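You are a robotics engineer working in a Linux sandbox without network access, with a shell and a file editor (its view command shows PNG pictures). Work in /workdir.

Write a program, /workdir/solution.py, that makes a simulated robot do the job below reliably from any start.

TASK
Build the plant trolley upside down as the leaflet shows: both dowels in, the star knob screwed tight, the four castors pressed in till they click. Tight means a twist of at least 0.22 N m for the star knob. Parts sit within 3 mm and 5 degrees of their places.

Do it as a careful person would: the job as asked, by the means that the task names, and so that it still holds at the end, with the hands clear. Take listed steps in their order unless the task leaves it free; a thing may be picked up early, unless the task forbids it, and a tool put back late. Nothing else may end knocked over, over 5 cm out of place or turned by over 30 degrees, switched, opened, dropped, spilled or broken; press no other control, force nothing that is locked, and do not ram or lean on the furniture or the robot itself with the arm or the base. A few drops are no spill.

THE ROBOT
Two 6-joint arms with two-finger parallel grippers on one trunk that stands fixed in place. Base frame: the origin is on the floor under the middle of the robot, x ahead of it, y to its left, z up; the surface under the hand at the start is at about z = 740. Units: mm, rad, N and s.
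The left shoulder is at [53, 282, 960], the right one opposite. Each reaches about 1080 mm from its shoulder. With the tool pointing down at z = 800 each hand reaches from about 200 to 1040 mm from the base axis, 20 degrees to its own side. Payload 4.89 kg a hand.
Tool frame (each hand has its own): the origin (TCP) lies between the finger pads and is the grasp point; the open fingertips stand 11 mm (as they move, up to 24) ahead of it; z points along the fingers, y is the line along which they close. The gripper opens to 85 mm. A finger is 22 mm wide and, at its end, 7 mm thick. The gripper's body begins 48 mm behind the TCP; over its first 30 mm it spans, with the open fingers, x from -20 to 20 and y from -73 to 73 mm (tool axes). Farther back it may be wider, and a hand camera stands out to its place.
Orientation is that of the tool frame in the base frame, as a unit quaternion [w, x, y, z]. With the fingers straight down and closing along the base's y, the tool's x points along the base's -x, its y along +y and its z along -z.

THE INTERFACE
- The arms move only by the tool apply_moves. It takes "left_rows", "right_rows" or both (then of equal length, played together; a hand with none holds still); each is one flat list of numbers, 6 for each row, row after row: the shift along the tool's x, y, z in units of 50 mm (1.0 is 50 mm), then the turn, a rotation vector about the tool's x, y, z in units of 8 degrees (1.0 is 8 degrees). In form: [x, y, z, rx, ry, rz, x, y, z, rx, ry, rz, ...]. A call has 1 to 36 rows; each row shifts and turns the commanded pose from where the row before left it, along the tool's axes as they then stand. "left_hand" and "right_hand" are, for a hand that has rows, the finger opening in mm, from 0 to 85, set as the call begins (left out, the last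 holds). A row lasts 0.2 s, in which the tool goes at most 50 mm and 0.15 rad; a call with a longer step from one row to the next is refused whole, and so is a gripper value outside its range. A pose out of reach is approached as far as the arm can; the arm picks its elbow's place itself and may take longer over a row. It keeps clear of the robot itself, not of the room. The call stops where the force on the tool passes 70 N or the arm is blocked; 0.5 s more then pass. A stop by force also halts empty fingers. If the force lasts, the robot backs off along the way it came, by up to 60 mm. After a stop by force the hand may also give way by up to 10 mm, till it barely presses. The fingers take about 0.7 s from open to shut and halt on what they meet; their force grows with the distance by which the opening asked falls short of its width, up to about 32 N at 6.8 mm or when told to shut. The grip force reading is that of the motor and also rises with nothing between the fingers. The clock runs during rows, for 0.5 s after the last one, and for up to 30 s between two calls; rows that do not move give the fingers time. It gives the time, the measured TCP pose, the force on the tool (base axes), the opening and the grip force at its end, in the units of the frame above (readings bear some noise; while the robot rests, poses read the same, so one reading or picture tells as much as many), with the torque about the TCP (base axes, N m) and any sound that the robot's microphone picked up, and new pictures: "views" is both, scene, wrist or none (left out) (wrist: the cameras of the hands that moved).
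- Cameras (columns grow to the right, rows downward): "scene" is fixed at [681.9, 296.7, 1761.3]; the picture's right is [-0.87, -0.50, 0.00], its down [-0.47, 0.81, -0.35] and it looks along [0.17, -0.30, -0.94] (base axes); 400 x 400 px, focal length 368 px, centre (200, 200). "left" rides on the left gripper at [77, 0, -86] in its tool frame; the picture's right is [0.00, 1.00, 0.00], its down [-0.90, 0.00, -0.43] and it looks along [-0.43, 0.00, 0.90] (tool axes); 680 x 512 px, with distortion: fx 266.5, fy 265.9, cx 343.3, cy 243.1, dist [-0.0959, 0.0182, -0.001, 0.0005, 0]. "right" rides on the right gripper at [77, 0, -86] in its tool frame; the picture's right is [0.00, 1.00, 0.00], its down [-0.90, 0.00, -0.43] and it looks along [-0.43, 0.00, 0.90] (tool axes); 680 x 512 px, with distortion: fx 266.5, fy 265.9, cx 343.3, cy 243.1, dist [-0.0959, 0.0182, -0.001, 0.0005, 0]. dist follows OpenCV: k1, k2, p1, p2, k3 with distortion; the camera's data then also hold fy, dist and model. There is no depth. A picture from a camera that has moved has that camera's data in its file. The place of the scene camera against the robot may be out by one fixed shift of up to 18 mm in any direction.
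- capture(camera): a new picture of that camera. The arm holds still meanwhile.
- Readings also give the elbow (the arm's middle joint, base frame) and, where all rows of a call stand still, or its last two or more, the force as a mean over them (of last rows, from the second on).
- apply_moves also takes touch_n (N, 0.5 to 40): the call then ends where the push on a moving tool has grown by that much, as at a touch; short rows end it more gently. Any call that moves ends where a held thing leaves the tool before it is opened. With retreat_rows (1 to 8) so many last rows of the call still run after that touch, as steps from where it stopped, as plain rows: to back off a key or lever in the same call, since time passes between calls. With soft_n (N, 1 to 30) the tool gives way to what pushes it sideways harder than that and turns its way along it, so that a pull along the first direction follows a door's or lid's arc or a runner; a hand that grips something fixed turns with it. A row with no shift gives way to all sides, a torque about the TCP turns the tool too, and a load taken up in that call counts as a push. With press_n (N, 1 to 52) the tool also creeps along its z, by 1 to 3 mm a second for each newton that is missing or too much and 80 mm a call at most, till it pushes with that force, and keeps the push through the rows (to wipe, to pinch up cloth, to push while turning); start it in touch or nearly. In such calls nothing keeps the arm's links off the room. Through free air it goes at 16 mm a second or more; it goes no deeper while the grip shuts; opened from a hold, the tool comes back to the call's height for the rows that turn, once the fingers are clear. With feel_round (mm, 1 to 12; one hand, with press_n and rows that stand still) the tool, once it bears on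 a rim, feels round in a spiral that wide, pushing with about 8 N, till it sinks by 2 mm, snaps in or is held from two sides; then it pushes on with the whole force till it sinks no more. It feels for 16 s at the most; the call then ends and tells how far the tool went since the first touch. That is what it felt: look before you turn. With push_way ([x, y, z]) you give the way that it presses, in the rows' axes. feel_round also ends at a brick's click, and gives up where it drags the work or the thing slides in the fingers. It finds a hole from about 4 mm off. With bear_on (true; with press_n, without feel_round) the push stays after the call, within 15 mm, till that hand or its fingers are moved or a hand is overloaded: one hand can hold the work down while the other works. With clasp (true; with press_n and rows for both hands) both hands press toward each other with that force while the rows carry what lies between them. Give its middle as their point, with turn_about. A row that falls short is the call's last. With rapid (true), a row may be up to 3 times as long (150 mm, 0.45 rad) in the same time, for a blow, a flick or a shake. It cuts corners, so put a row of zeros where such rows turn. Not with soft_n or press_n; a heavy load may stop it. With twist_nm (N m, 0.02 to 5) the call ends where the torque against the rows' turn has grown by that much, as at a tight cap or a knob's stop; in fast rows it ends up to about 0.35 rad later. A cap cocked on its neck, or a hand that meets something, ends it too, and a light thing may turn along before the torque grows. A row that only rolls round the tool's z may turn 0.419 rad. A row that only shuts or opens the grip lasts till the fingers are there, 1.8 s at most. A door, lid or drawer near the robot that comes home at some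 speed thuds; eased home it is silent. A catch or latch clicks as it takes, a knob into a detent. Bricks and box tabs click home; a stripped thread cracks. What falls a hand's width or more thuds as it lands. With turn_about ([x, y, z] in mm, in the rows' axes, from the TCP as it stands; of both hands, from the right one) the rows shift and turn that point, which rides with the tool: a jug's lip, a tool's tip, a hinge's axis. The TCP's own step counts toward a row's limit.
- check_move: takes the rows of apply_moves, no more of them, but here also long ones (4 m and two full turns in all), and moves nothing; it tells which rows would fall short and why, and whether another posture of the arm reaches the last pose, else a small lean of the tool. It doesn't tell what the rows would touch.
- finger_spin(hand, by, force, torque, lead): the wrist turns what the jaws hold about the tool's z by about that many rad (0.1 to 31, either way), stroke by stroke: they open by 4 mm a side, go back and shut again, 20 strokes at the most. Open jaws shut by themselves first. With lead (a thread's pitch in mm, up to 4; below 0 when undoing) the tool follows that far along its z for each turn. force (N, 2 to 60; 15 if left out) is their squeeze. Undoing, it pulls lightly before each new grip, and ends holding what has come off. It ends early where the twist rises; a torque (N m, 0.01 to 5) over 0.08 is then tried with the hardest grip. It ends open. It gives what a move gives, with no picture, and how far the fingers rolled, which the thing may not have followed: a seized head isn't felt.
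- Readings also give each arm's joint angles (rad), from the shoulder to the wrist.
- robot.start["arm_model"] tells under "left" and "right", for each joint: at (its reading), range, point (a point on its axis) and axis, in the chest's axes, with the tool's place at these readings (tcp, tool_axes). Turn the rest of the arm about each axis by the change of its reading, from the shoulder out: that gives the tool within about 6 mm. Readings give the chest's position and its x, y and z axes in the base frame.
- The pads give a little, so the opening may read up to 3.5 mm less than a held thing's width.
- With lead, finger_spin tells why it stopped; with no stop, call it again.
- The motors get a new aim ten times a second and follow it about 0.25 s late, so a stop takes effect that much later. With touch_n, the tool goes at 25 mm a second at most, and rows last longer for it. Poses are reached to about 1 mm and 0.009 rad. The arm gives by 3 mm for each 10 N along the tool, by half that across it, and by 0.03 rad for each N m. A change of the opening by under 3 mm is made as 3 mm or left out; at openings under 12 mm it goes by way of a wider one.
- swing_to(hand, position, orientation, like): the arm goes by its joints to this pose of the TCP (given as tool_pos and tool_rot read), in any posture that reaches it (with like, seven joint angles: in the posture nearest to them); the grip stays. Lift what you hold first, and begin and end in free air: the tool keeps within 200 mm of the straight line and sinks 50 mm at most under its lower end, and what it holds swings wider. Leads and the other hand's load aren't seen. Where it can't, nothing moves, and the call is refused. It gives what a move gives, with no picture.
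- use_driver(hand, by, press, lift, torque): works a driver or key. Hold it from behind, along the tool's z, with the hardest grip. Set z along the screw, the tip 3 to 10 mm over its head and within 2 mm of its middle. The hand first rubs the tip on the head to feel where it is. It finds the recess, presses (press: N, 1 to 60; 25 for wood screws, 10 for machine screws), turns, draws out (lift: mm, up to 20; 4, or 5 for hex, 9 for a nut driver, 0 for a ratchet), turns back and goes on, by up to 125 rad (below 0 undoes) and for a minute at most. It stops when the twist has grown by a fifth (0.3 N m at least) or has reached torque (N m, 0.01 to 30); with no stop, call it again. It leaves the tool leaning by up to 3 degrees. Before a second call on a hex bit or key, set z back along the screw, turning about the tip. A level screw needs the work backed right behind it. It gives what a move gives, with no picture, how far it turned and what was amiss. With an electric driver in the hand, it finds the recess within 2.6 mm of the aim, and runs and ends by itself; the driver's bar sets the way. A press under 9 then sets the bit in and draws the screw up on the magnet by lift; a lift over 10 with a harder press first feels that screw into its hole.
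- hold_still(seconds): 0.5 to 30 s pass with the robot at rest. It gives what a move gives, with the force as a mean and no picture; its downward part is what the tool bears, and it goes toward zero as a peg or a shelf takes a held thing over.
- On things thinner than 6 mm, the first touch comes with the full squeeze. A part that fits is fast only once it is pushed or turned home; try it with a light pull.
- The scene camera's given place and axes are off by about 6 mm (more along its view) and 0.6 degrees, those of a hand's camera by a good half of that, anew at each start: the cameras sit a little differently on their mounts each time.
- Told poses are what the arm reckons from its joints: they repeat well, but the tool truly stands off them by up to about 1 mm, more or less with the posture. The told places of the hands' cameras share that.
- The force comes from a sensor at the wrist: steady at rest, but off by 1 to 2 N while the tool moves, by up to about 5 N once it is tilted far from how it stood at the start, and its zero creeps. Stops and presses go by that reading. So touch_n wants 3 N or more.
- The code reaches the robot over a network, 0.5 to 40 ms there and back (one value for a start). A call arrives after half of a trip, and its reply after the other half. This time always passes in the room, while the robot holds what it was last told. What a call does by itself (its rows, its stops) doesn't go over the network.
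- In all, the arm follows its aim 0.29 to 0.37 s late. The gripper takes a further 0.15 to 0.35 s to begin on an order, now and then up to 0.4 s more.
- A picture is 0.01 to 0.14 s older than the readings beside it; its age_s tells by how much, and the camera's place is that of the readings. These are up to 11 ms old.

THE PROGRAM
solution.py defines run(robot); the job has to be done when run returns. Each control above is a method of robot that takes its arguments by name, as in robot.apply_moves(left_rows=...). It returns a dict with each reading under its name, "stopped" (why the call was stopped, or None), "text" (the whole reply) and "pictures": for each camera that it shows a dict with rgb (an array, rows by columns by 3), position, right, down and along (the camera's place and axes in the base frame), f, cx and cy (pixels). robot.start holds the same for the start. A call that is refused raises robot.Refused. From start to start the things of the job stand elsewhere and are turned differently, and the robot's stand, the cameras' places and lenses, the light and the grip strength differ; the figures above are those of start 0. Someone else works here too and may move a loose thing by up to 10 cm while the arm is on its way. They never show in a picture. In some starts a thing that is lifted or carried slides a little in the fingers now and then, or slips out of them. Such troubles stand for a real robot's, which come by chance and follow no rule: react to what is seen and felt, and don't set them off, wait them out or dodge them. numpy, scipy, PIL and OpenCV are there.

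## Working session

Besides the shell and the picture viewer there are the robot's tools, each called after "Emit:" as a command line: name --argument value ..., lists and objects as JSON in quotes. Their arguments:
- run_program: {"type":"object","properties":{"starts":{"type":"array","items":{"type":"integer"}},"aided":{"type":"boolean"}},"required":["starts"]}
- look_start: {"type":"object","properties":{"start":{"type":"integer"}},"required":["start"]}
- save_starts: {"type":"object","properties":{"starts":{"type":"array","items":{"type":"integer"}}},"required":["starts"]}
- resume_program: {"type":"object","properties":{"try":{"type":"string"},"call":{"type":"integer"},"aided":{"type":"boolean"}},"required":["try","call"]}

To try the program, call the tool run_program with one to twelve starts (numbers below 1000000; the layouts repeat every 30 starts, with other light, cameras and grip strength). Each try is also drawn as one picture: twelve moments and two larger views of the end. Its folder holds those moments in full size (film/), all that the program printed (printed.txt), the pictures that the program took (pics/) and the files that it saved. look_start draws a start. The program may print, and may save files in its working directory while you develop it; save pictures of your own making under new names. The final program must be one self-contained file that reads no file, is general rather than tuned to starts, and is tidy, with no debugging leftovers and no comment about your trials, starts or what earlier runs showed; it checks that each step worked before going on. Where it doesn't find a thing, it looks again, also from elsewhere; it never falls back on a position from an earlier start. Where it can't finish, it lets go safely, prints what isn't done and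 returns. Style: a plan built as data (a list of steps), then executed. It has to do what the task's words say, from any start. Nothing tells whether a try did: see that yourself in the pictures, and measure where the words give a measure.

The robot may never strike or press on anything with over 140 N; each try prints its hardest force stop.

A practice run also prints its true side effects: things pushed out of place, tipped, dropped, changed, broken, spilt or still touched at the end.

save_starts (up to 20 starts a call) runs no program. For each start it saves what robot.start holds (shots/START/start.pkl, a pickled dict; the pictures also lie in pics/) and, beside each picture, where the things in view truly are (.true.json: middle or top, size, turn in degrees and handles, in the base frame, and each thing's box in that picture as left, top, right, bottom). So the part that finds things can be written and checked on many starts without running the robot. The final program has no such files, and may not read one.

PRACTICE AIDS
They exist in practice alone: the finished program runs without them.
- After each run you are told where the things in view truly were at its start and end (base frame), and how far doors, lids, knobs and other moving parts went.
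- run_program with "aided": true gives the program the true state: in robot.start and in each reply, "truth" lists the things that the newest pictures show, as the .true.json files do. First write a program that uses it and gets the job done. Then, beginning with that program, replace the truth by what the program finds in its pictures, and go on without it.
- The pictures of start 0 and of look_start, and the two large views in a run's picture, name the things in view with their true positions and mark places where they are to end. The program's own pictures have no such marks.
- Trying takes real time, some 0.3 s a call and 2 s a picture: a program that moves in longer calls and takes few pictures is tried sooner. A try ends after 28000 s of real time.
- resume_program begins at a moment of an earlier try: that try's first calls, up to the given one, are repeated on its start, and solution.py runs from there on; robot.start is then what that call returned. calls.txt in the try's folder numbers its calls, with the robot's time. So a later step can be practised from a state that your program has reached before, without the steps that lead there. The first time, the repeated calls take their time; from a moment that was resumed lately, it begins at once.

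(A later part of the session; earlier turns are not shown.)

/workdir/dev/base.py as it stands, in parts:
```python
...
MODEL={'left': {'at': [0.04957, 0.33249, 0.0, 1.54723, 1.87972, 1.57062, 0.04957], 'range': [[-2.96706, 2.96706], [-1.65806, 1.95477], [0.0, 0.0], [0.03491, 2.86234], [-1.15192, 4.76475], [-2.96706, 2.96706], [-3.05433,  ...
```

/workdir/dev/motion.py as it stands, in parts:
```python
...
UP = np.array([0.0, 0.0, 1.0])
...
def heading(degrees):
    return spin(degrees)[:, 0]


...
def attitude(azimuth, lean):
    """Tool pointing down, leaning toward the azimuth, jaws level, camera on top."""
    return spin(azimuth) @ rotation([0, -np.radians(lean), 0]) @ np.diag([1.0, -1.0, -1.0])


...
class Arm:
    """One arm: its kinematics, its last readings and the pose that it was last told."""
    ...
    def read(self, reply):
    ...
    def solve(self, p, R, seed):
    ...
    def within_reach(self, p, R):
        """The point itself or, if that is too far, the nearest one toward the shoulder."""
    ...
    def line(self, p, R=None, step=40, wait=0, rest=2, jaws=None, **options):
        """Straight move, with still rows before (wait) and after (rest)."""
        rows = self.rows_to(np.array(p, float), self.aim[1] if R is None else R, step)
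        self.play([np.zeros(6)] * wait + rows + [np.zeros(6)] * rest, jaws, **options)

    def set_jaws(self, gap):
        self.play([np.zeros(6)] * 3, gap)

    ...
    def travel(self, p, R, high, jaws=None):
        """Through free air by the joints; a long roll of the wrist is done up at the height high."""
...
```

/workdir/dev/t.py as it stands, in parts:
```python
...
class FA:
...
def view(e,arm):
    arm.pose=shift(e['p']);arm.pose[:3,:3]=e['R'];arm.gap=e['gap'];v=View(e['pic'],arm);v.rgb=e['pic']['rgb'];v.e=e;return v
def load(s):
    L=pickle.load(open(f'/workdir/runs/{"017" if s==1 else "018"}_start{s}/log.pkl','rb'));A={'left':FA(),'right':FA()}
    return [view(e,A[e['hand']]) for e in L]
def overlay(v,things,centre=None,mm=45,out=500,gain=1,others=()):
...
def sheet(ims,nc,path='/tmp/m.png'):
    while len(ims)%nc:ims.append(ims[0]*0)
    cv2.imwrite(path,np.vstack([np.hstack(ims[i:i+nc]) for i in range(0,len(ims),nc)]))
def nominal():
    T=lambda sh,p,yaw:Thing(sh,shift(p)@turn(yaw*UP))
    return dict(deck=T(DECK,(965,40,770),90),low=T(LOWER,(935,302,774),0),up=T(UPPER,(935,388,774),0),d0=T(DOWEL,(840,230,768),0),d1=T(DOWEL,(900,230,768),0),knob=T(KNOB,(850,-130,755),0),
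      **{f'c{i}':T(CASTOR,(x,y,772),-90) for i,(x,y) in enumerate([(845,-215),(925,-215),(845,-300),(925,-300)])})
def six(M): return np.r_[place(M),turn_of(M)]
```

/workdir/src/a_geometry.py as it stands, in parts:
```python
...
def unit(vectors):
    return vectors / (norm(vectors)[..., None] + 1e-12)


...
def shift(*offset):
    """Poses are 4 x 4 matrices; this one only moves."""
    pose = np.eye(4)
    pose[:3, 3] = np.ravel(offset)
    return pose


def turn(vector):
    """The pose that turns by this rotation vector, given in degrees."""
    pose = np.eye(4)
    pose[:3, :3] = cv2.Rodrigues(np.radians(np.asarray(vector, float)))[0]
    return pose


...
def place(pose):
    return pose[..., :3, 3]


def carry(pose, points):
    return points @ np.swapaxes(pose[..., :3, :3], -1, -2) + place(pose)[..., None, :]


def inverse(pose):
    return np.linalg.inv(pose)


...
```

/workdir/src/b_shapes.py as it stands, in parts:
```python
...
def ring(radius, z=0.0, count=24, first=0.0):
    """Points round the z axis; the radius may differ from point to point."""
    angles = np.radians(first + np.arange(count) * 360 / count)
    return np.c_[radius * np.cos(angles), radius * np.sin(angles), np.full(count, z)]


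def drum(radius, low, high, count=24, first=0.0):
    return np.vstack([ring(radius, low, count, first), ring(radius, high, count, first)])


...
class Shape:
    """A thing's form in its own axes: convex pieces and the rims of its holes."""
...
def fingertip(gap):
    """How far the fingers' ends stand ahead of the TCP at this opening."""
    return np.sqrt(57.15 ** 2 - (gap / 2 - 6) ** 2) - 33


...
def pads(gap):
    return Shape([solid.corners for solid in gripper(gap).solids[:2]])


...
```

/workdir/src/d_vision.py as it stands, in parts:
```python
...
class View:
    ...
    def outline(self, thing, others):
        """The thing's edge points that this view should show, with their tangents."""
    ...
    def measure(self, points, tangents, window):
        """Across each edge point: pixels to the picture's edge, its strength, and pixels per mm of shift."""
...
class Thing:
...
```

View /tmp/m.png

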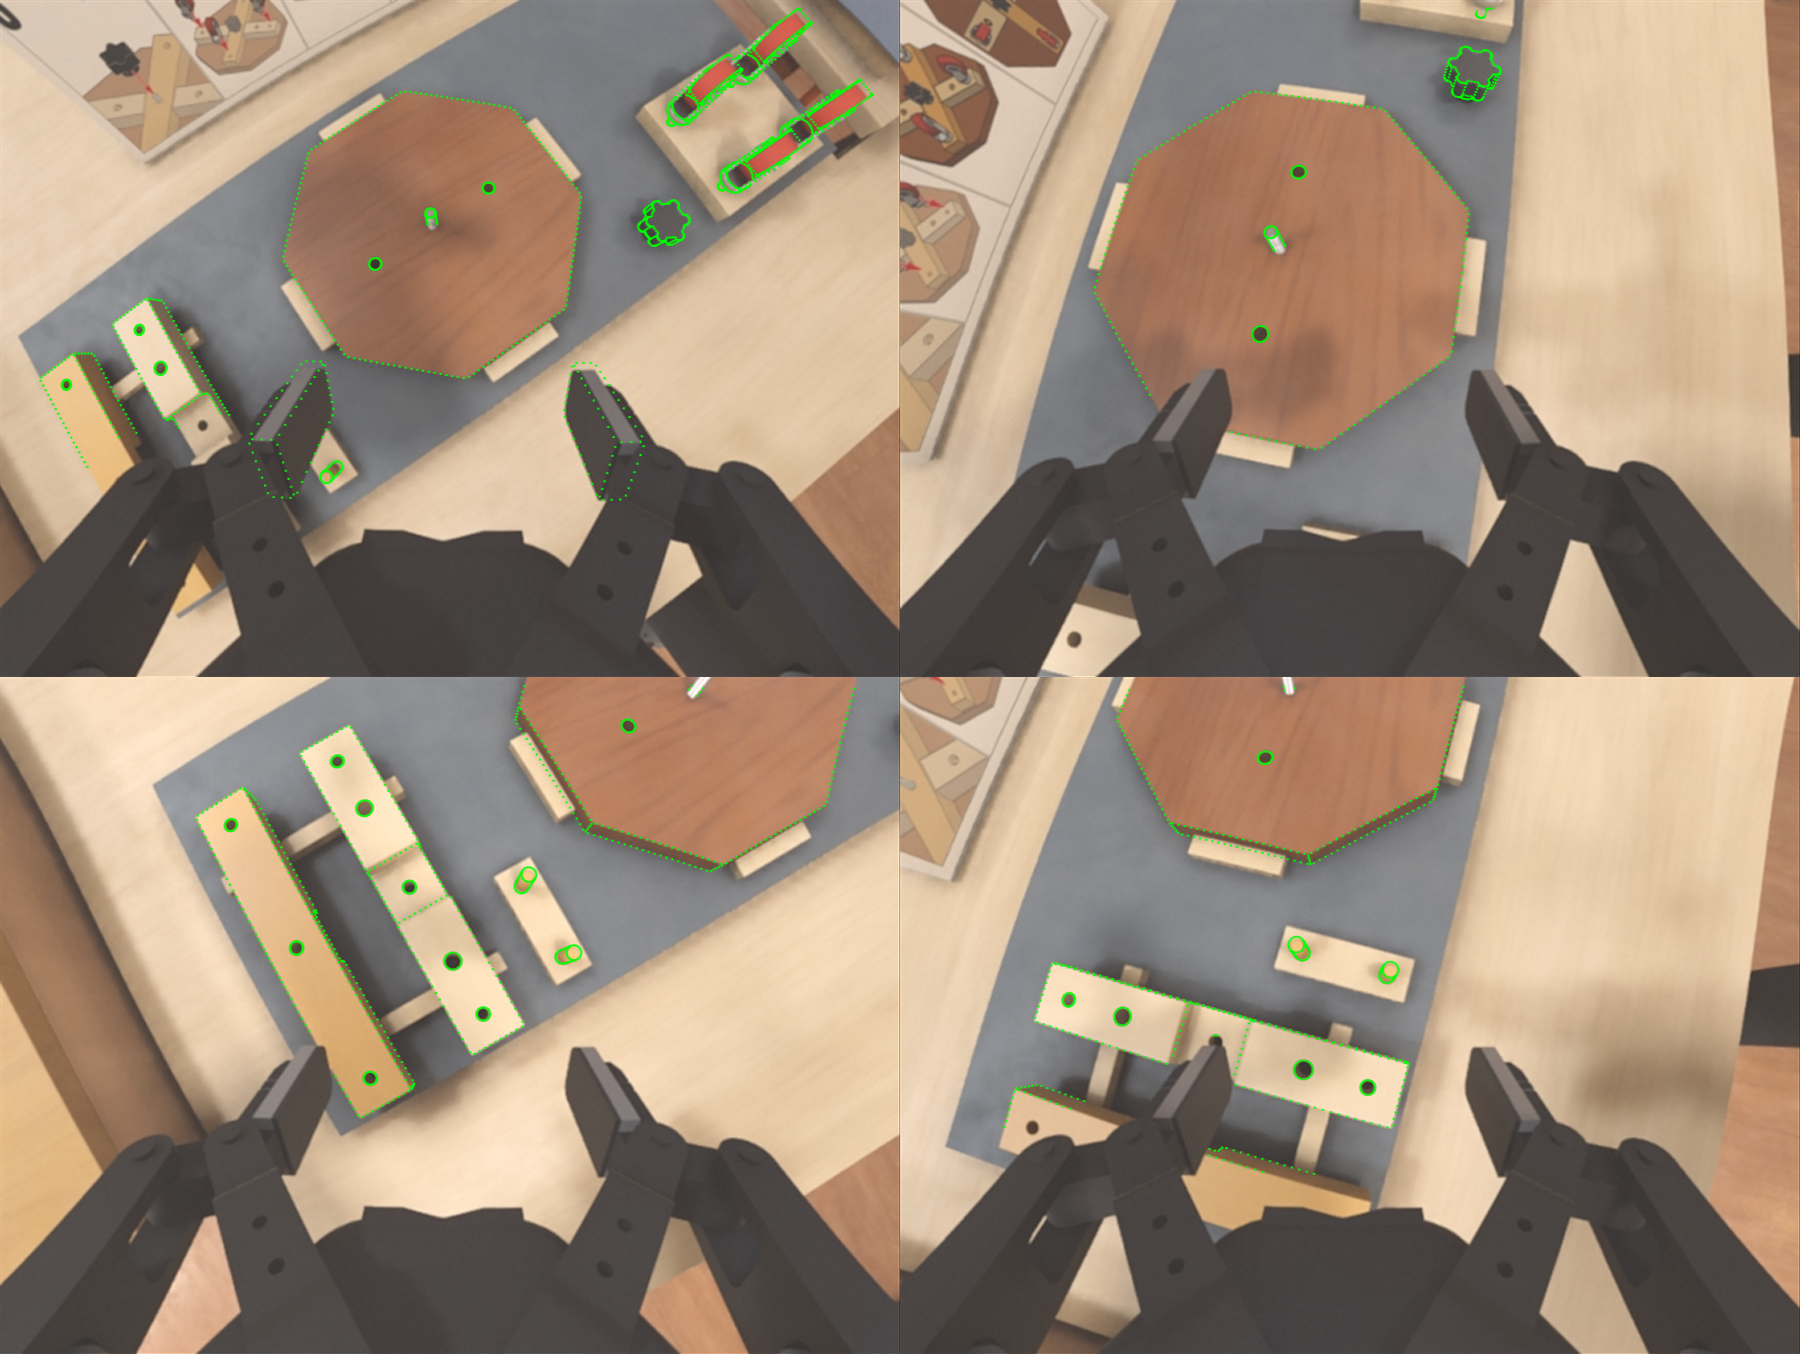

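```bash
cd /workdir; cat > /tmp/a.py <<'E'
exec(open('/workdir/dev/t.py').read())
M={}
for s in range(1,10):
    V=load(s);N=nominal();arm=V[0].arm
    sl={N[k]:[.05,.05,.05,.01,.01,.02] for k in('deck','low','up')}
    S=[(t,v) for t in sl for v in V[:5]]
    fit(S,sl,N.values(),(14,12,10,8,6,4,3,2,2,2),[6,6,6,.5,.5,.5])
    print(s,'mount',six(arm.mount),*[f"{N[k].support:.2f}" for k in('deck','low','up')]);M[s]=arm.mount
pickle.dump(M,open('/workdir/dev/mounts.pkl','wb'))
ims=[]
for s in (3,7):
    V=load(s);V[0].arm.mount=M[s];N=nominal()
    for i in (0,19,7):
        v=V[i];P=Thing(pads(v.gap),v.tool);ims.append(overlay(v,[P],carry(v.tool,np.array([[5,v.gap/2,0.]]))[0],28,500,2))
sheet(ims,3)
E
rm -f /tmp/m.png; python3 /tmp/a.py
```

```text
1 mount [-2.31  1.78 -4.21  0.09  0.05  0.31] 0.84 0.85 0.86
2 mount [-1.41  5.86 -6.26  0.01  0.15 -0.1 ] 0.84 0.89 0.90
3 mount [ 2.6   3.24 -4.95  0.19 -0.02 -0.23] 0.86 0.89 0.91
4 mount [-2.83  0.57 -0.89  0.12 -0.16 -0.12] 0.85 0.86 0.88
5 mount [ 0.72  0.59  3.75 -0.02 -0.38 -0.21] 0.87 0.87 0.90
6 mount [ 3.05 -1.68 -4.34  0.02  0.12 -0.12] 0.81 0.84 0.87
7 mount [4.29 0.17 0.31 0.07 0.1  0.15] 0.86 0.87 0.91
8 mount [-0.76 -2.03  4.39  0.08 -0.45 -0.16] 0.87 0.88 0.91
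9 mount [-3.29  1.82  3.13 -0.07  0.22  0.3 ] 0.86 0.89 0.93
```

View /tmp/m.png

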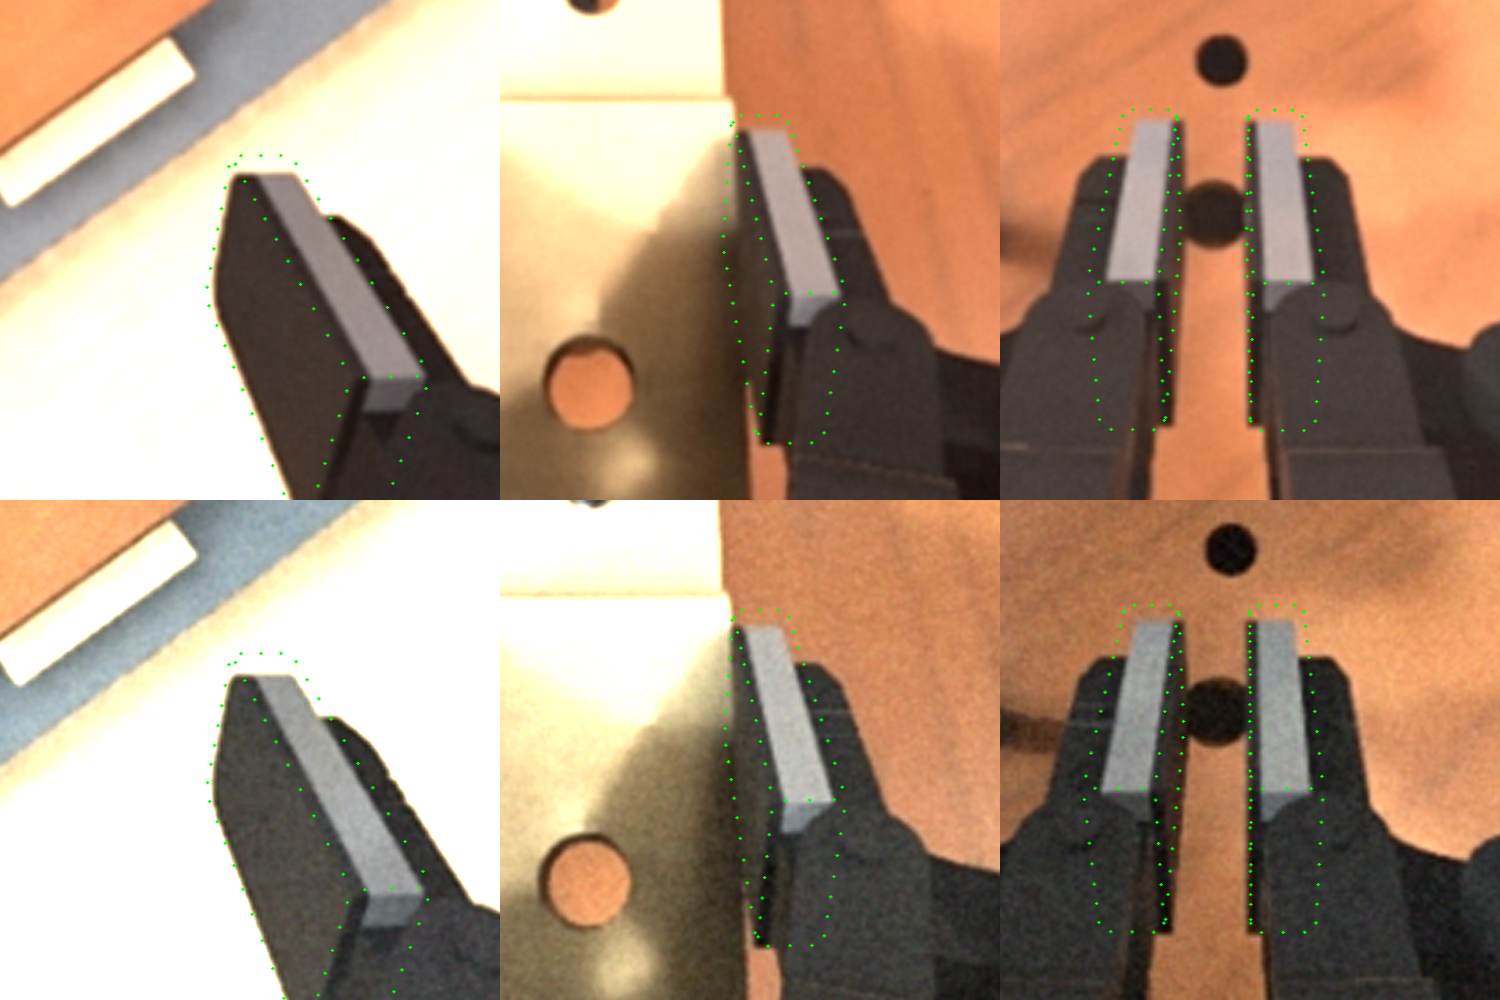

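```bash
cd /workdir; cat > /tmp/a.py <<'E'
exec(open('/workdir/dev/t.py').read())
from scipy.optimize import least_squares
M=pickle.load(open('/workdir/dev/mounts.pkl','rb'))
def lines(x,y):
    a,b,zt,zb,y1,y2=x
    L=[((a,y+y2,zb+2),(a,y+y2,zt-1)),((a,y+y1,zb+1),(a,y+y1,zt-1)),((a,y+1,zt),(a,y+y2-.7,zt)),((a,y+y1+.7,zb),(a,y+y2-.7,zb)),((-b+2,y,zt),(a-2,y,zt)),((-b,y,zb+8),(-b,y,zt-3))]
    P=[];T=[]
    for s in(-1,1):
        for p,q in L:
            p=np.array(p)*[1,s,1];q=np.array(q)*[1,s,1]
            for t in np.linspace(0,1,6):P.append(p+(q-p)*t);T.append(unit(q-p))
    return np.array(P),np.array(T)
VV=[]
for s in range(1,10):
    V=load(s);V[0].arm.mount=M[s];VV+=[v for v in V if v.e['hand']=='left' and v.gap>8]
for g in (85,40,23,10):
  W=[v for v in VV if abs(v.gap-g)<=1][::(4 if g==85 else 1)];x=np.array([10,11,fingertip(g)-.5,fingertip(g)-37.5,1.6,6.5])
  for w in(4,3,2,2,2):
    A=[];B=[]
    for v in W:
        y=v.e['gap']/2 if g<85 else 42.5
        P,T=lines(x,y);m,st,G=v.measure(carry(v.tool,P),T@v.tool[:3,:3].T,w);G=G@v.tool[:3,:3]
        J=np.array([((lines(x+d,y)[0]-P)*G).sum(1) for d in np.eye(6)]).T;k=np.sqrt(st/(1+(3*m/w)**2));A.append(J*k[:,None]);B.append(m*k)
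    A=np.vstack(A);B=np.concatenate(B);x=x+np.linalg.solve(A.T@A+np.eye(6)*3,A.T@B)
  print(g,len(W),x,fingertip(g),B.reshape(-1,6,6).mean((0,2)),B.std())
ims=[]
V=load(3);V[0].arm.mount=M[3];N=nominal()
for i in (28,7,4,9): ims.append(overlay(V[i],[N['knob']] if i==28 else [],(850,-130,768),28,400,2.5))
for i,c in((35,'c0'),(35,'c1'),(36,'c1'),(28,'c0')): ims.append(overlay(V[i],[N[c]],place(N[c].pose)+[0,-8,25],38,400,1))
sheet(ims,4)
E
rm -f /tmp/m.png; python3 /tmp/a.py
```

```text
85 35 [  8.96  10.7   10.33 -24.74   2.92   8.11] 10.975817218102954 [ 0.17  0.2  -0.    0.    0.18  0.21] 0.41034413619571375
40 64 [ 10.92  11.7   19.02 -15.17   1.13   6.21] 22.408686142156448 [ 0.2   0.2   0.01 -0.01  0.06  0.03] 0.4127522285786964
23 26 [  8.87  14.31  23.34 -11.61   1.45   6.64] 23.884729936952326 [ 0.08  0.09 -0.01 -0.   -0.11  0.05] 0.3962746254149281
10 72 [  9.14  20.29  23.57 -11.3    0.96   6.17] 24.14125042384004 [ 0.12  0.13 -0.03  0.01  0.02  0.07] 0.4046901859678005
```

View /tmp/m.png

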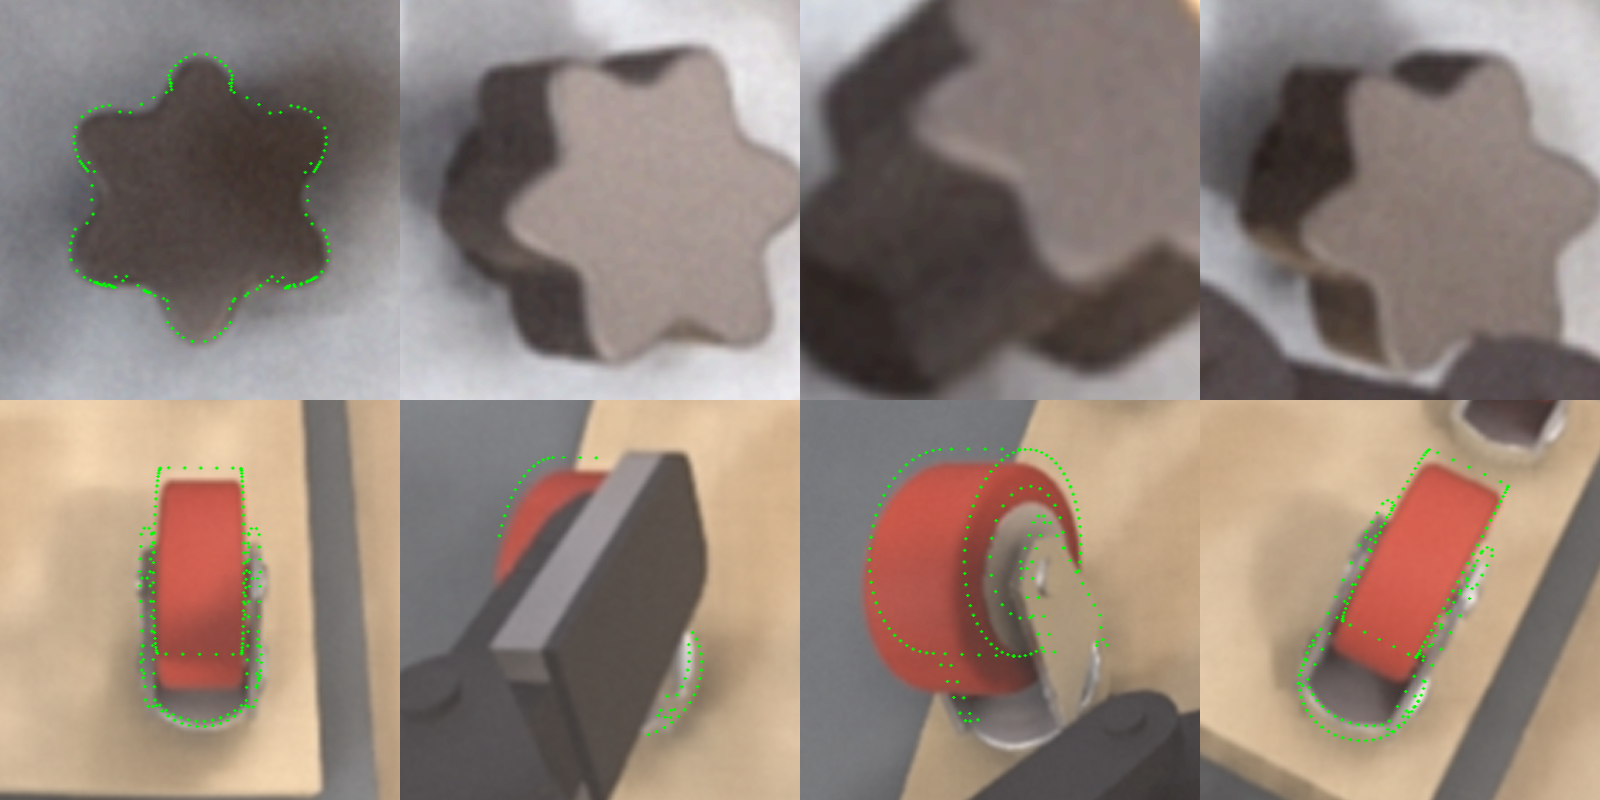

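```bash
cd /workdir; cat > /tmp/a.py <<'E'
exec(open('/workdir/dev/t.py').read())
from scipy.spatial import cKDTree
M=pickle.load(open('/workdir/dev/mounts.pkl','rb'))
def lines(x):
    b,zt,zb,y0,y1,y2=x;a=11;y=42.5
    L=[((a,y+y2,zb+2),(a,y+y2,zt-1)),((a,y+y1,zb+1),(a,y+y1,zt-1)),((a,y+1,zt),(a,y+y2-.7,zt)),((a,y+y1+.7,zb),(a,y+y2-.7,zb)),((-b+2,y+y0,zt),(a-2,y+y0,zt)),((-b,y+y0,zb+8),(-b,y+y0,zt-3))]
    P=[];T=[]
    for s in(-1,1):
        for p,q in L:
            p=np.array(p)*[1,s,1];q=np.array(q)*[1,s,1]
            for t in np.linspace(0,1,6):P.append(p+(q-p)*t);T.append(unit(q-p))
    return np.array(P),np.array(T)
VV={}
for s in range(1,10):
    V=load(s);V[0].arm.mount=M[s];VV[s]=[v for v in V if v.e['hand']=='left']
W=[v for s in VV for v in VV[s][:4]];x=np.array([11,7.3,-26.8,0,1.3,6.4])
for w in(4,3,2,2,2):
    A=[];B=[]
    for v in W:
        P,T=lines(x);m,st,G=v.measure(carry(v.tool,P),T@v.tool[:3,:3].T,w);G=G@v.tool[:3,:3]
        J=np.array([((lines(x+d)[0]-P)*G).sum(1) for d in np.eye(6)]).T;k=np.sqrt(st/(1+(3*m/w)**2));A.append(J*k[:,None]);B.append(m*k)
    A=np.vstack(A);B=np.concatenate(B);x=x+np.linalg.solve(A.T@A+np.eye(6)*3,A.T@B)
print(x,B.reshape(-1,6,6).mean((0,2)),B.std())
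def shapefit(make,x,cases,ws=(6,5,4,3,2,2)):
    x=np.array(x,float)
    for w in ws:
        sh=make(x);D=[cKDTree(make(x+d*.02).edges[:,0]) for d in np.eye(len(x))];A=[];B=[]
        for pose,v in cases:
            t=Thing(sh,pose);P,T=v.outline(t,())
            if len(P)<5:continue
            m,st,G=v.measure(P,T,w);G=G@pose[:3,:3];L=carry(inverse(pose),P)
            J=np.array([(np.clip(d.data[d.query(L)[1]]-L,-.05,.05)*G).sum(1)/.02 for d in D]).T
            k=np.sqrt(st/(1+(3*m/w)**2));A.append(J*k[:,None]);B.append(m*k)
        A=np.vstack(A);B=np.concatenate(B);x=x+np.linalg.solve(A.T@A+np.eye(len(x))*20,A.T@B)
    print(x,B.std(),len(B));return x
N=nominal()
def knob(x):
    r0,a1,a2,z0,z1,hub,dx,dy=x;th=np.radians(np.arange(72)*30)
    o=ring(r0+a1*np.cos(th)+a2*np.cos(2*th),count=72);lobes=[np.vstack([np.roll(o,6-12*k,0)[[0,3,4,5,6,7,8,9,12]],np.zeros(3)]) for k in range(6)]
    return Shape([p+[dx,dy,0] for p in [np.vstack([l+z0*UP,l+z1*UP]) for l in lobes]+[drum(hub,0,z0)]])
KC=[(N['knob'].pose,VV[s][i]) for s in(1,2,3,4,5,7) for i in(0,1,4,9,28)]
xk=shapefit(knob,[17.3,2.8,.3,9,23,10,0,0],KC)
def castor(x):
    r,hw,u,h,hub,f,dy=x;A=shift(u,dy,h)@turn(90*ALONG)
    return Shape([carry(A,np.vstack([drum(r,-hw+f,hw-f,32),drum(r-f,-hw,hw,32)]))],[rim(2*hub,A@turn(flip*ALONG)@shift((hw+.2)*UP)) for flip in(0,180)])
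CC=[(N[c].pose,VV[s][i]) for s in(1,2,3,4,5,7) for i,c in((34,'c0'),(34,'c1'),(34,'c2'),(34,'c3'),(35,'c0'),(36,'c1'),(28,'c0'),(28,'c1'),(29,'c1'),(37,'c1'),(37,'c2'))]
xc=shapefit(castor,[20,8,12,31,12,1,0],CC)
V=VV[3];ims=[overlay(V[i],[Thing(knob(xk),N['knob'].pose)],(850,-130,768),33,400,2.5) for i in (28,1,4,9)]
for i,c in((35,'c0'),(34,'c1'),(36,'c1'),(28,'c0')): ims.append(overlay(V[i],[Thing(castor(xc),N[c].pose)],place(N[c].pose)+[0,-8,25],38,400,1))
sheet(ims,4)
E
rm -f /tmp/m.png; python3 /tmp/a.py
```

```text
[  7.96   7.28 -26.65  -1.29   1.64   6.69] [ 0.07  0.08 -0.01 -0.02  0.04  0.08] 0.4038190954826617
[17.29  3.12 -0.04 10.41 22.94 11.55 -0.06  0.29] 0.3051010127337204 4244
[19.36  7.83 10.64 31.32 13.    0.17 -0.23] 0.36977340507156004 10676
```

View /tmp/m.png

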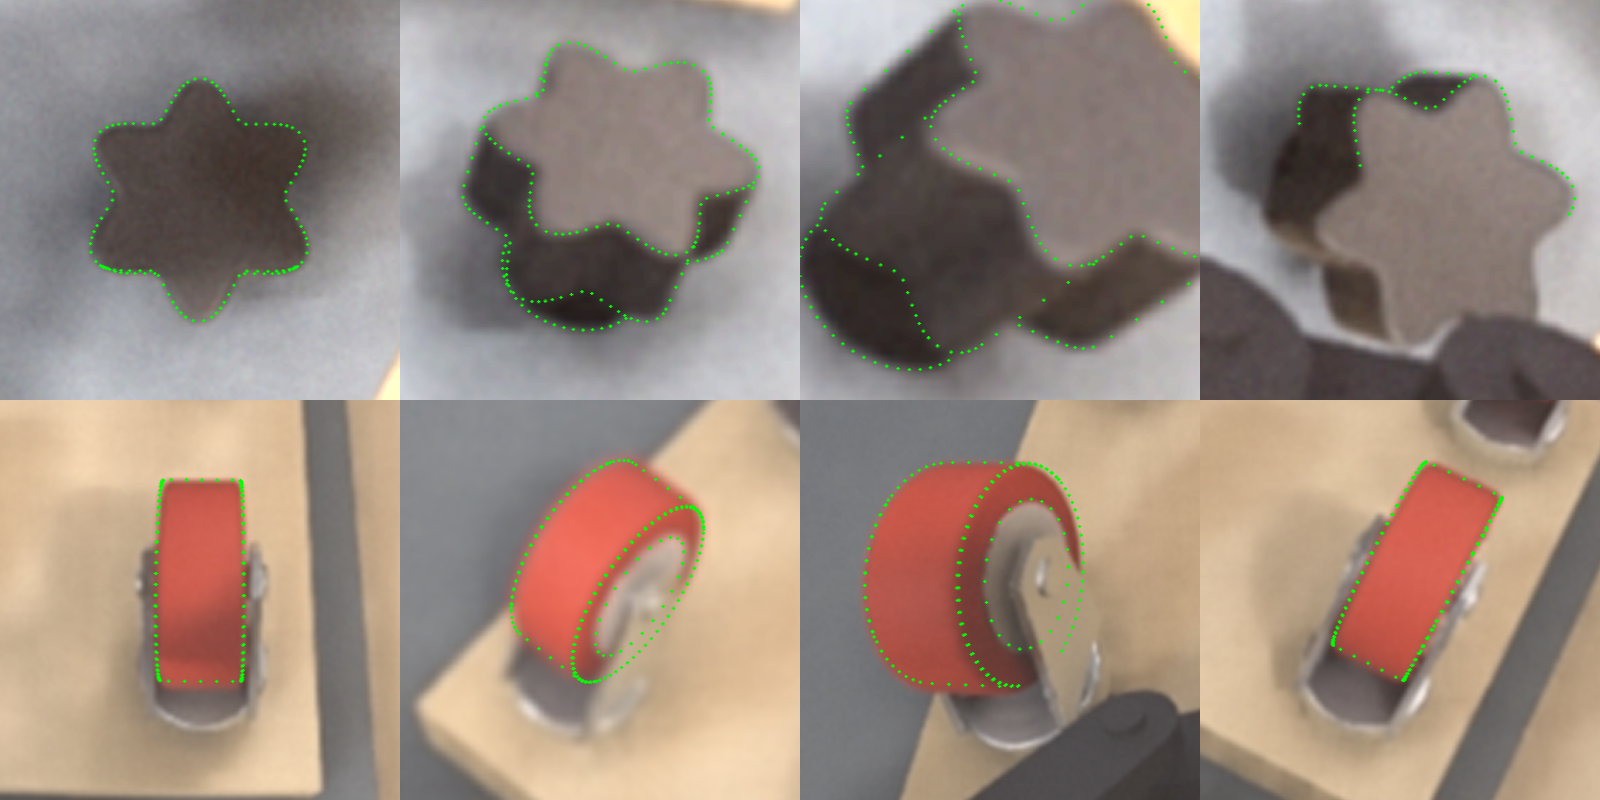

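```bash
cd /workdir; cat > dev/g1.py <<'E'
import pickle
def run(robot):
    robot.start['arm_model']=pickle.load(open('/workdir/shots/6/start.pkl','rb'))['arm_model'] if 0 else MODEL
    robot.start.setdefault('chest position',[0,0,960]);robot.start.setdefault('chest axes',np.eye(3))
    L=Arm(robot,'left');log=[]
    L.line(L.p+60*UP,jaws=85)
    c=np.array([949,-131,768.])
    for az,lean,d,up in((-35,45,25,45),(-60,45,25,45),(-85,55,25,45),(-85,70,10,40),(-10,55,20,45),(-35,70,10,35),(-35,30,60,80),(10,65,20,45)):
        R=attitude(az,lean)
        try:L.travel(L.within_reach(c-d*heading(az)+up*UP,R),R,1000)
        except Trouble as e:print(e);continue
        L.set_jaws(85)
        o=robot.capture(camera='left');log.append(dict(name='v',hand='left',pic=o['pictures']['left'],p=L.p,R=L.R,gap=L.gap,truth=o.get('truth')))
    print([t for t in log[0]['truth'] if 'castor' in t['name']])
    pickle.dump(log,open('log.pkl','wb'))
E
grep -n "^MODEL" dev/base.py | cut -c1-200; (cat dev/motion.py; grep "^MODEL" dev/base.py; cat dev/g1.py) > solution.py
```

```text
92:MODEL={'left': {'at': [0.04957, 0.33249, 0.0, 1.54723, 1.87972, 1.57062, 0.04957], 'range': [[-2.96706, 2.96706], [-1.65806, 1.95477], [0.0, 0.0], [0.03491, 2.86234], [-1.15192, 4.76475], [-2.96706
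```

Emit:
resume_program --try "runs/018_start6" --call 153 --aided true

```text
start 6: the program ran to its end; ended at 406 s after 31 calls; force stops 0; side effects: none; picture: runs/019_start6/film.png
truly, at the start (base frame, mm): lower batten middle [935.0, 302.0, 774.0], turned 0.0 degrees; upper batten middle [935.0, 388.0, 774.0], turned 0.0 degrees; locating dowel middle [840.0, 230.0, 768.0], turned -90.0 degrees; locating dowel middle [900.0, 230.0, 768.0], turned -90.0 degrees; star knob middle [850.0, -130.0, 766.0], turned 0.0 degrees; stem castor middle [845.0, -224.0, 790.0], turned -90.0 degrees; stem castor middle [845.0, -309.0, 790.0], turned -90.0 degrees; stem castor middle [925.0, -224.0, 790.0], turned -90.0 degrees; stem castor middle [925.0, -309.0, 790.0], turned -90.0 degrees
truly, at the end (base frame, mm): lower batten middle [966.0, 38.0, 779.0], turned -90.0 degrees; upper batten middle [966.0, 38.0, 779.0], turned 1.0 degrees; locating dowel middle [964.0, -21.0, 773.0], turned -106.0 degrees; locating dowel middle [965.0, 99.0, 773.0], turned -75.0 degrees; star knob middle [965.0, 39.0, 806.0], turned -144.0 degrees; stem castor middle [904.0, -163.0, 768.0], turned -86.0 degrees; stem castor middle [845.0, -309.0, 790.0], turned -90.0 degrees; stem castor middle [925.0, -224.0, 790.0], turned -90.0 degrees; stem castor middle [925.0, -309.0, 790.0], turned -90.0 degrees; trolley kit board middle [965.0, 40.0, 756.0], turned -90.0 degrees; trolley deck middle [965.0, 39.0, 776.0], turned -90.0 degrees; seat cover middle [962.0, -519.0, 798.0], its own corners [[832.0, -636.0, 799.0], [1080.0, -641.0, 799.0], [1087.0, -409.0, 799.0], [839.0, -404.0, 799.0]], 100% lying open; stool seat board middle [960.0, -520.0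, 789.0], turned 0.0 degrees; trolley leaflet middle [1284.0, 57.0, 873.0], turned -83.0 degrees
truly, parts that move: island right top drawer slides from 0 (shut) to 351 (open) mm: 0 at the start, 0 to 0 on the way, 0 at the end
the left arm met something on its way: stopped in row 27 (left hand): the arm was blocked (forearm on something outside); the commanded pose is now the measured one
[{'name': 'stem castor', 'centre': [904.0, -163.0, 768.0], 'size': [45.0, 28.0, 66.0], 'yaw': -86.0, 'tilt': 92, 'foot_top_z': [751.0, 785.0]}, {'name': 'stem castor', 'centre': [845.0, -309.0, 790.0], 'size': [45.0, 28.0, 66.0], 'yaw': -90.0, 'tilt': 0, 'foot_top_z': [757.0, 823.0]}, {'name': 'stem castor', 'centre': [925.0, -224.0, 790.0], 'size': [45.0, 28.0, 66.0], 'yaw': -90.0, 'tilt': 0, 'foot_top_z': [757.0, 823.0]}, {'name': 'stem castor', 'centre': [925.0, -309.0, 790.0], 'size': [45.0, 28.0, 66.0], 'yaw': -90.0, 'tilt': 0, 'foot_top_z': [757.0, 823.0]}]
```

```bash
cd /workdir; tail -32 runs/019_start6/calls.txt | cut -c1-170; cat > /tmp/a.py <<'E'
exec(open('/workdir/dev/t.py').read())
L=pickle.load(open('runs/019_start6/log.pkl','rb'));A=FA();A.mount=pickle.load(open('/workdir/dev/mounts.pkl','rb'))[6]
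V=[view(e,A) for e in L]
for v in V:print(v.e['p'],v.e['R'][:,2])
sheet([overlay(v,[],(904,-163,768),45,400) for v in V],4)
E
rm -f /tmp/m.png; python3 /tmp/a.py
```

```text
153 300.6 s apply_moves
154 302.0 s apply_moves
155 305.6 s apply_moves
156 306.8 s apply_moves
157 306.8 s capture
158 310.1 s apply_moves
159 311.2 s apply_moves
160 311.3 s capture
161 315.3 s apply_moves
162 316.5 s apply_moves
163 316.5 s capture
164 319.2 s apply_moves
165 320.4 s apply_moves
166 320.4 s capture
167 328.4 s apply_moves
168 336.1 s apply_moves
169 343.9 s apply_moves
170 347.7 s apply_moves
171 348.9 s apply_moves
172 348.9 s capture
173 356.9 s apply_moves
174 364.7 s apply_moves
175 371.4 s apply_moves
176 377.4 s apply_moves
177 378.6 s apply_moves
178 378.6 s capture
179 386.5 s apply_moves
180 394.3 s apply_moves
181 402.1 s apply_moves
182 404.5 s apply_moves
183 405.7 s apply_moves
184 405.7 s capture
[ 928.  -116.4  813.6] [ 0.58 -0.41 -0.71]
[ 936.  -109.3  813.3] [ 0.36 -0.61 -0.71]
[929.6 -95.4 812.9] [ 0.07 -0.82 -0.57]
[913.9 -99.8 808.1] [ 0.08 -0.94 -0.34]
[ 929.6 -127.8  814. ] [ 0.81 -0.15 -0.57]
[898.9 -96.5 847.7] [ 0.41 -0.28 -0.87]
[ 912.4 -123.6  813. ] [ 0.89  0.16 -0.42]
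```

View /tmp/m.png

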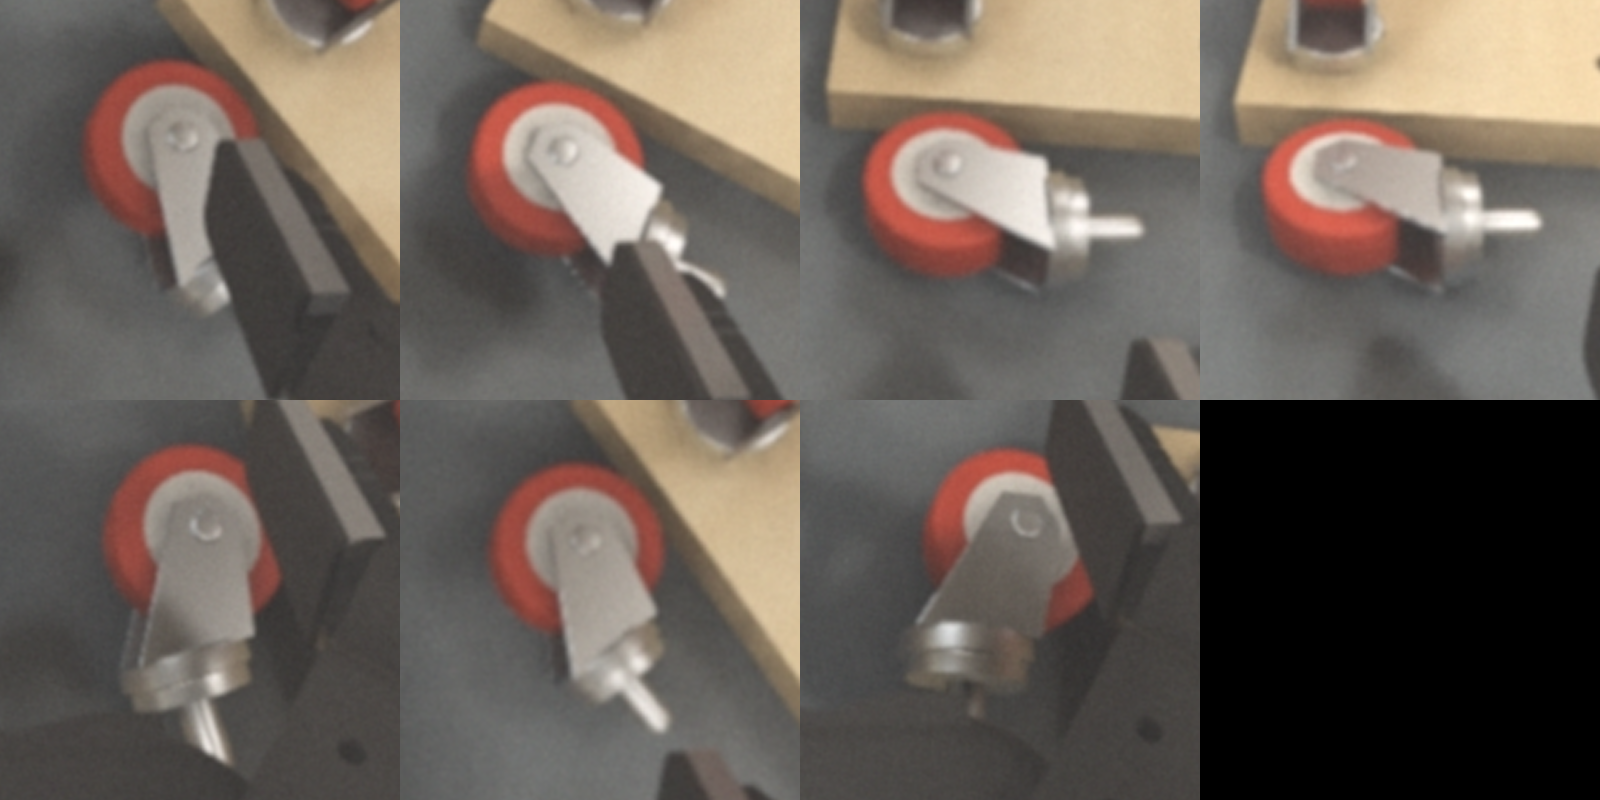

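```bash
cd /workdir; cat >> dev/t.py <<'E'
from scipy.spatial import cKDTree
def shapefit(make,x,cases,ws=(6,5,4,3,2,2),lam=20):
    x=np.array(x,float)
    for w in ws:
        sh=make(x);D=[cKDTree(make(x+d*.02).edges[:,0]) for d in np.eye(len(x))];A=[];B=[]
        for pose,v in cases:
            t=Thing(sh,pose);P,T=v.outline(t,())
            if len(P)<5:continue
            m,st,G=v.measure(P,T,w);G=G@pose[:3,:3];L=carry(inverse(pose),P)
            J=np.array([(np.clip(d.data[d.query(L)[1]]-L,-.05,.05)*G).sum(1)/.02 for d in D]).T
            k=np.sqrt(st/(1+(3*m/w)**2));A.append(J*k[:,None]);B.append(m*k)
        A=np.vstack(A);B=np.concatenate(B);x=x+np.linalg.solve(A.T@A+np.eye(len(x))*lam,A.T@B)
    print(x,round(B.std(),3),len(B));return x
MOUNTS=pickle.load(open('/workdir/dev/mounts.pkl','rb'))
E
cat > /tmp/a.py <<'E'
exec(open('/workdir/dev/t.py').read())
L=pickle.load(open('runs/019_start6/log.pkl','rb'));A=FA();A.mount=MOUNTS[6]
V=[view(e,A) for e in L]
def castor(x):
    r,hw,u,hub,cr,c0,c1,sr,s0,f0,f1,fr,fy=x;h=31;A=shift(u,0,h)@turn(90*ALONG)
    leg=lambda ys:np.vstack([box((f0,f1),ys,(c1,))]+[carry(A,ring(fr,-y,6)) for y in ys])
    return Shape([carry(A,drum(r,-hw,hw,32)),drum(cr,c0,c1),drum(sr,s0,c0),leg((fy-1.5,fy)),leg((-fy,1.5-fy))],[rim(2*hub,A@turn(flip*ALONG)@shift((hw+.2)*UP)) for flip in(0,180)])
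x=np.array([19.6,7.8,11,13,13,0,8.5,3.2,-15,-12,12,7.5,11.3])
best=None
for yaw in range(-20,21,5):
  for dx in(-3,0,3):
   for dy in(-3,0,3):
    R=turn((yaw+4)*UP)@np.array([[0,0,-1,0],[-1,0,0,0],[0,1,0,0],[0,0,0,1.]])
    t=Thing(castor(x) if best is None else best.shape,shift(904+dx,-163+dy,768)@R@shift(-9,0,-18));fit([(t,v) for v in V[1:6:2]],{t:[4,4,4,8,8,8]},(),(8,5,3,2))
    if best is None or t.support>best.support:best=t
t=best;print(t.pose,t.support)
for k in range(5):
    fit([(t,v) for v in V],{t:[4,4,4,8,8,8]},(),(4,3,2,2));x=shapefit(castor,x,[(t.pose,v) for v in V],(4,3,2),5);t.shape=castor(x)
print(t.pose,t.support)
sheet([overlay(v,[t],(904,-163,768),45,500) for v in (V[2],V[5],V[4])],3)
E
rm -f /tmp/m.png; python3 /tmp/a.py
```

```text
[[  -0.18    0.07   -0.98  922.65]
 [  -0.98    0.01    0.18 -158.44]
 [   0.03    1.      0.07  765.74]
 [   0.      0.      0.      1.  ]] 0.26363751870942237
[ 19.21   8.6   10.95  12.83  13.15  -0.16   8.45   3.16 -14.65 -12.27  13.55   7.09  10.75] 0.322 1211
[ 18.83   9.83  10.81  12.47  13.25  -0.2    8.45   3.12 -14.37 -12.45  15.2    6.56  10.15] 0.325 1155
[ 18.88  10.37  10.77  12.25  13.29  -0.4    8.4    2.95 -14.47 -12.53  15.9    6.58   9.49] 0.312 1213
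[ 18.93  10.48  10.8   12.16  13.31  -0.62   8.3    2.77 -14.59 -12.56  16.11   6.98   9.02] 0.316 1197
[ 19.03  10.46  10.89  11.96  13.39  -0.89   8.28   2.73 -14.6  -12.72  16.38   7.34   8.59] 0.312 1211
[[  -0.19    0.12   -0.97  922.29]
 [  -0.98   -0.02    0.19 -158.74]
 [   0.      0.99    0.12  765.92]
 [   0.      0.      0.      1.  ]] 0.30292285673028013
```

View /tmp/m.png

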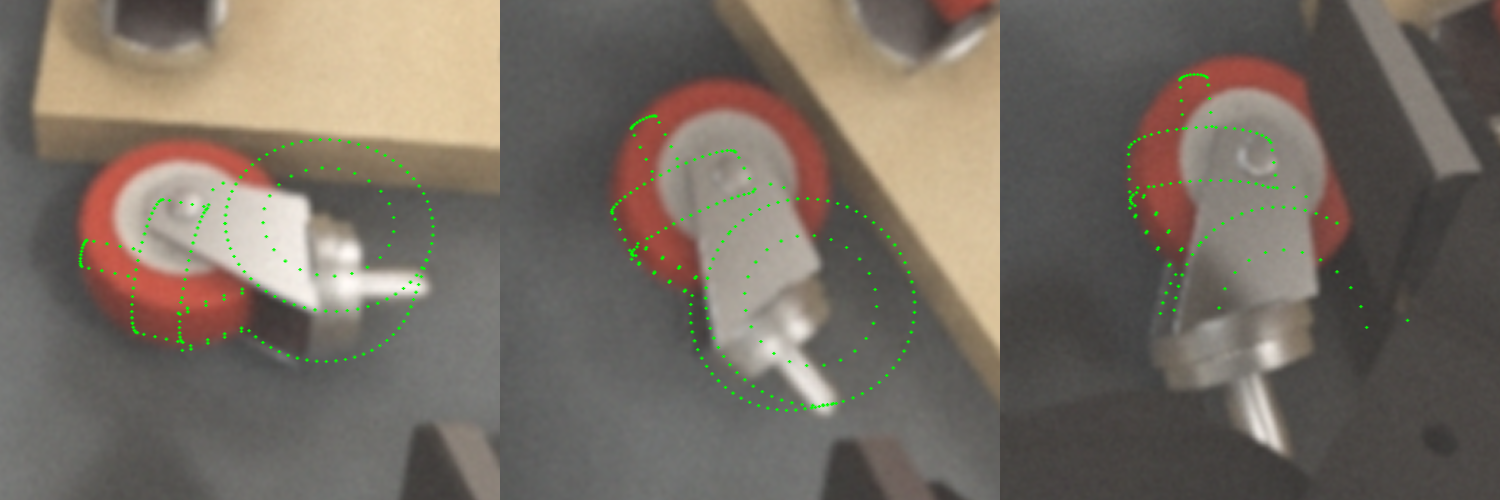

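```bash
cd /workdir; sed -i 's/\[\[0,0,-1,0\],\[-1,0,0,0\],\[0,1,0,0\]/[[0,0,1,0],[-1,0,0,0],[0,-1,0,0]/' /tmp/a.py; rm -f /tmp/m.png; python3 /tmp/a.py
```

```text
[[   0.07   -0.06    1.    885.87]
 [  -1.      0.03    0.07 -156.23]
 [  -0.04   -1.     -0.05  768.98]
 [   0.      0.      0.      1.  ]] 0.6562255228842212
[ 19.68   7.37  11.09  13.18  13.12  -0.22   8.63   2.22 -14.58 -11.81  13.45   7.97  11.4 ] 0.364 1218
[ 19.73   7.26  11.15  13.21  13.13  -0.21   8.64   2.08 -14.58 -11.75  13.61   8.21  11.13] 0.361 1210
[ 19.75   7.24  11.17  13.22  13.07  -0.18   8.63   2.08 -14.53 -11.61  13.71   8.32  10.82] 0.357 1201
[ 19.76   7.22  11.2   13.24  12.92  -0.2    8.61   2.1  -14.38 -11.54  13.75   8.37  10.64] 0.356 1200
[ 19.77   7.18  11.21  13.23  12.86  -0.21   8.58   2.11 -14.33 -11.43  13.81   8.5   10.47] 0.357 1212
[[   0.06   -0.08    0.99  885.96]
 [  -1.      0.07    0.07 -155.89]
 [  -0.07   -0.99   -0.08  770.26]
 [   0.      0.      0.      1.  ]] 0.7068685484481528
```

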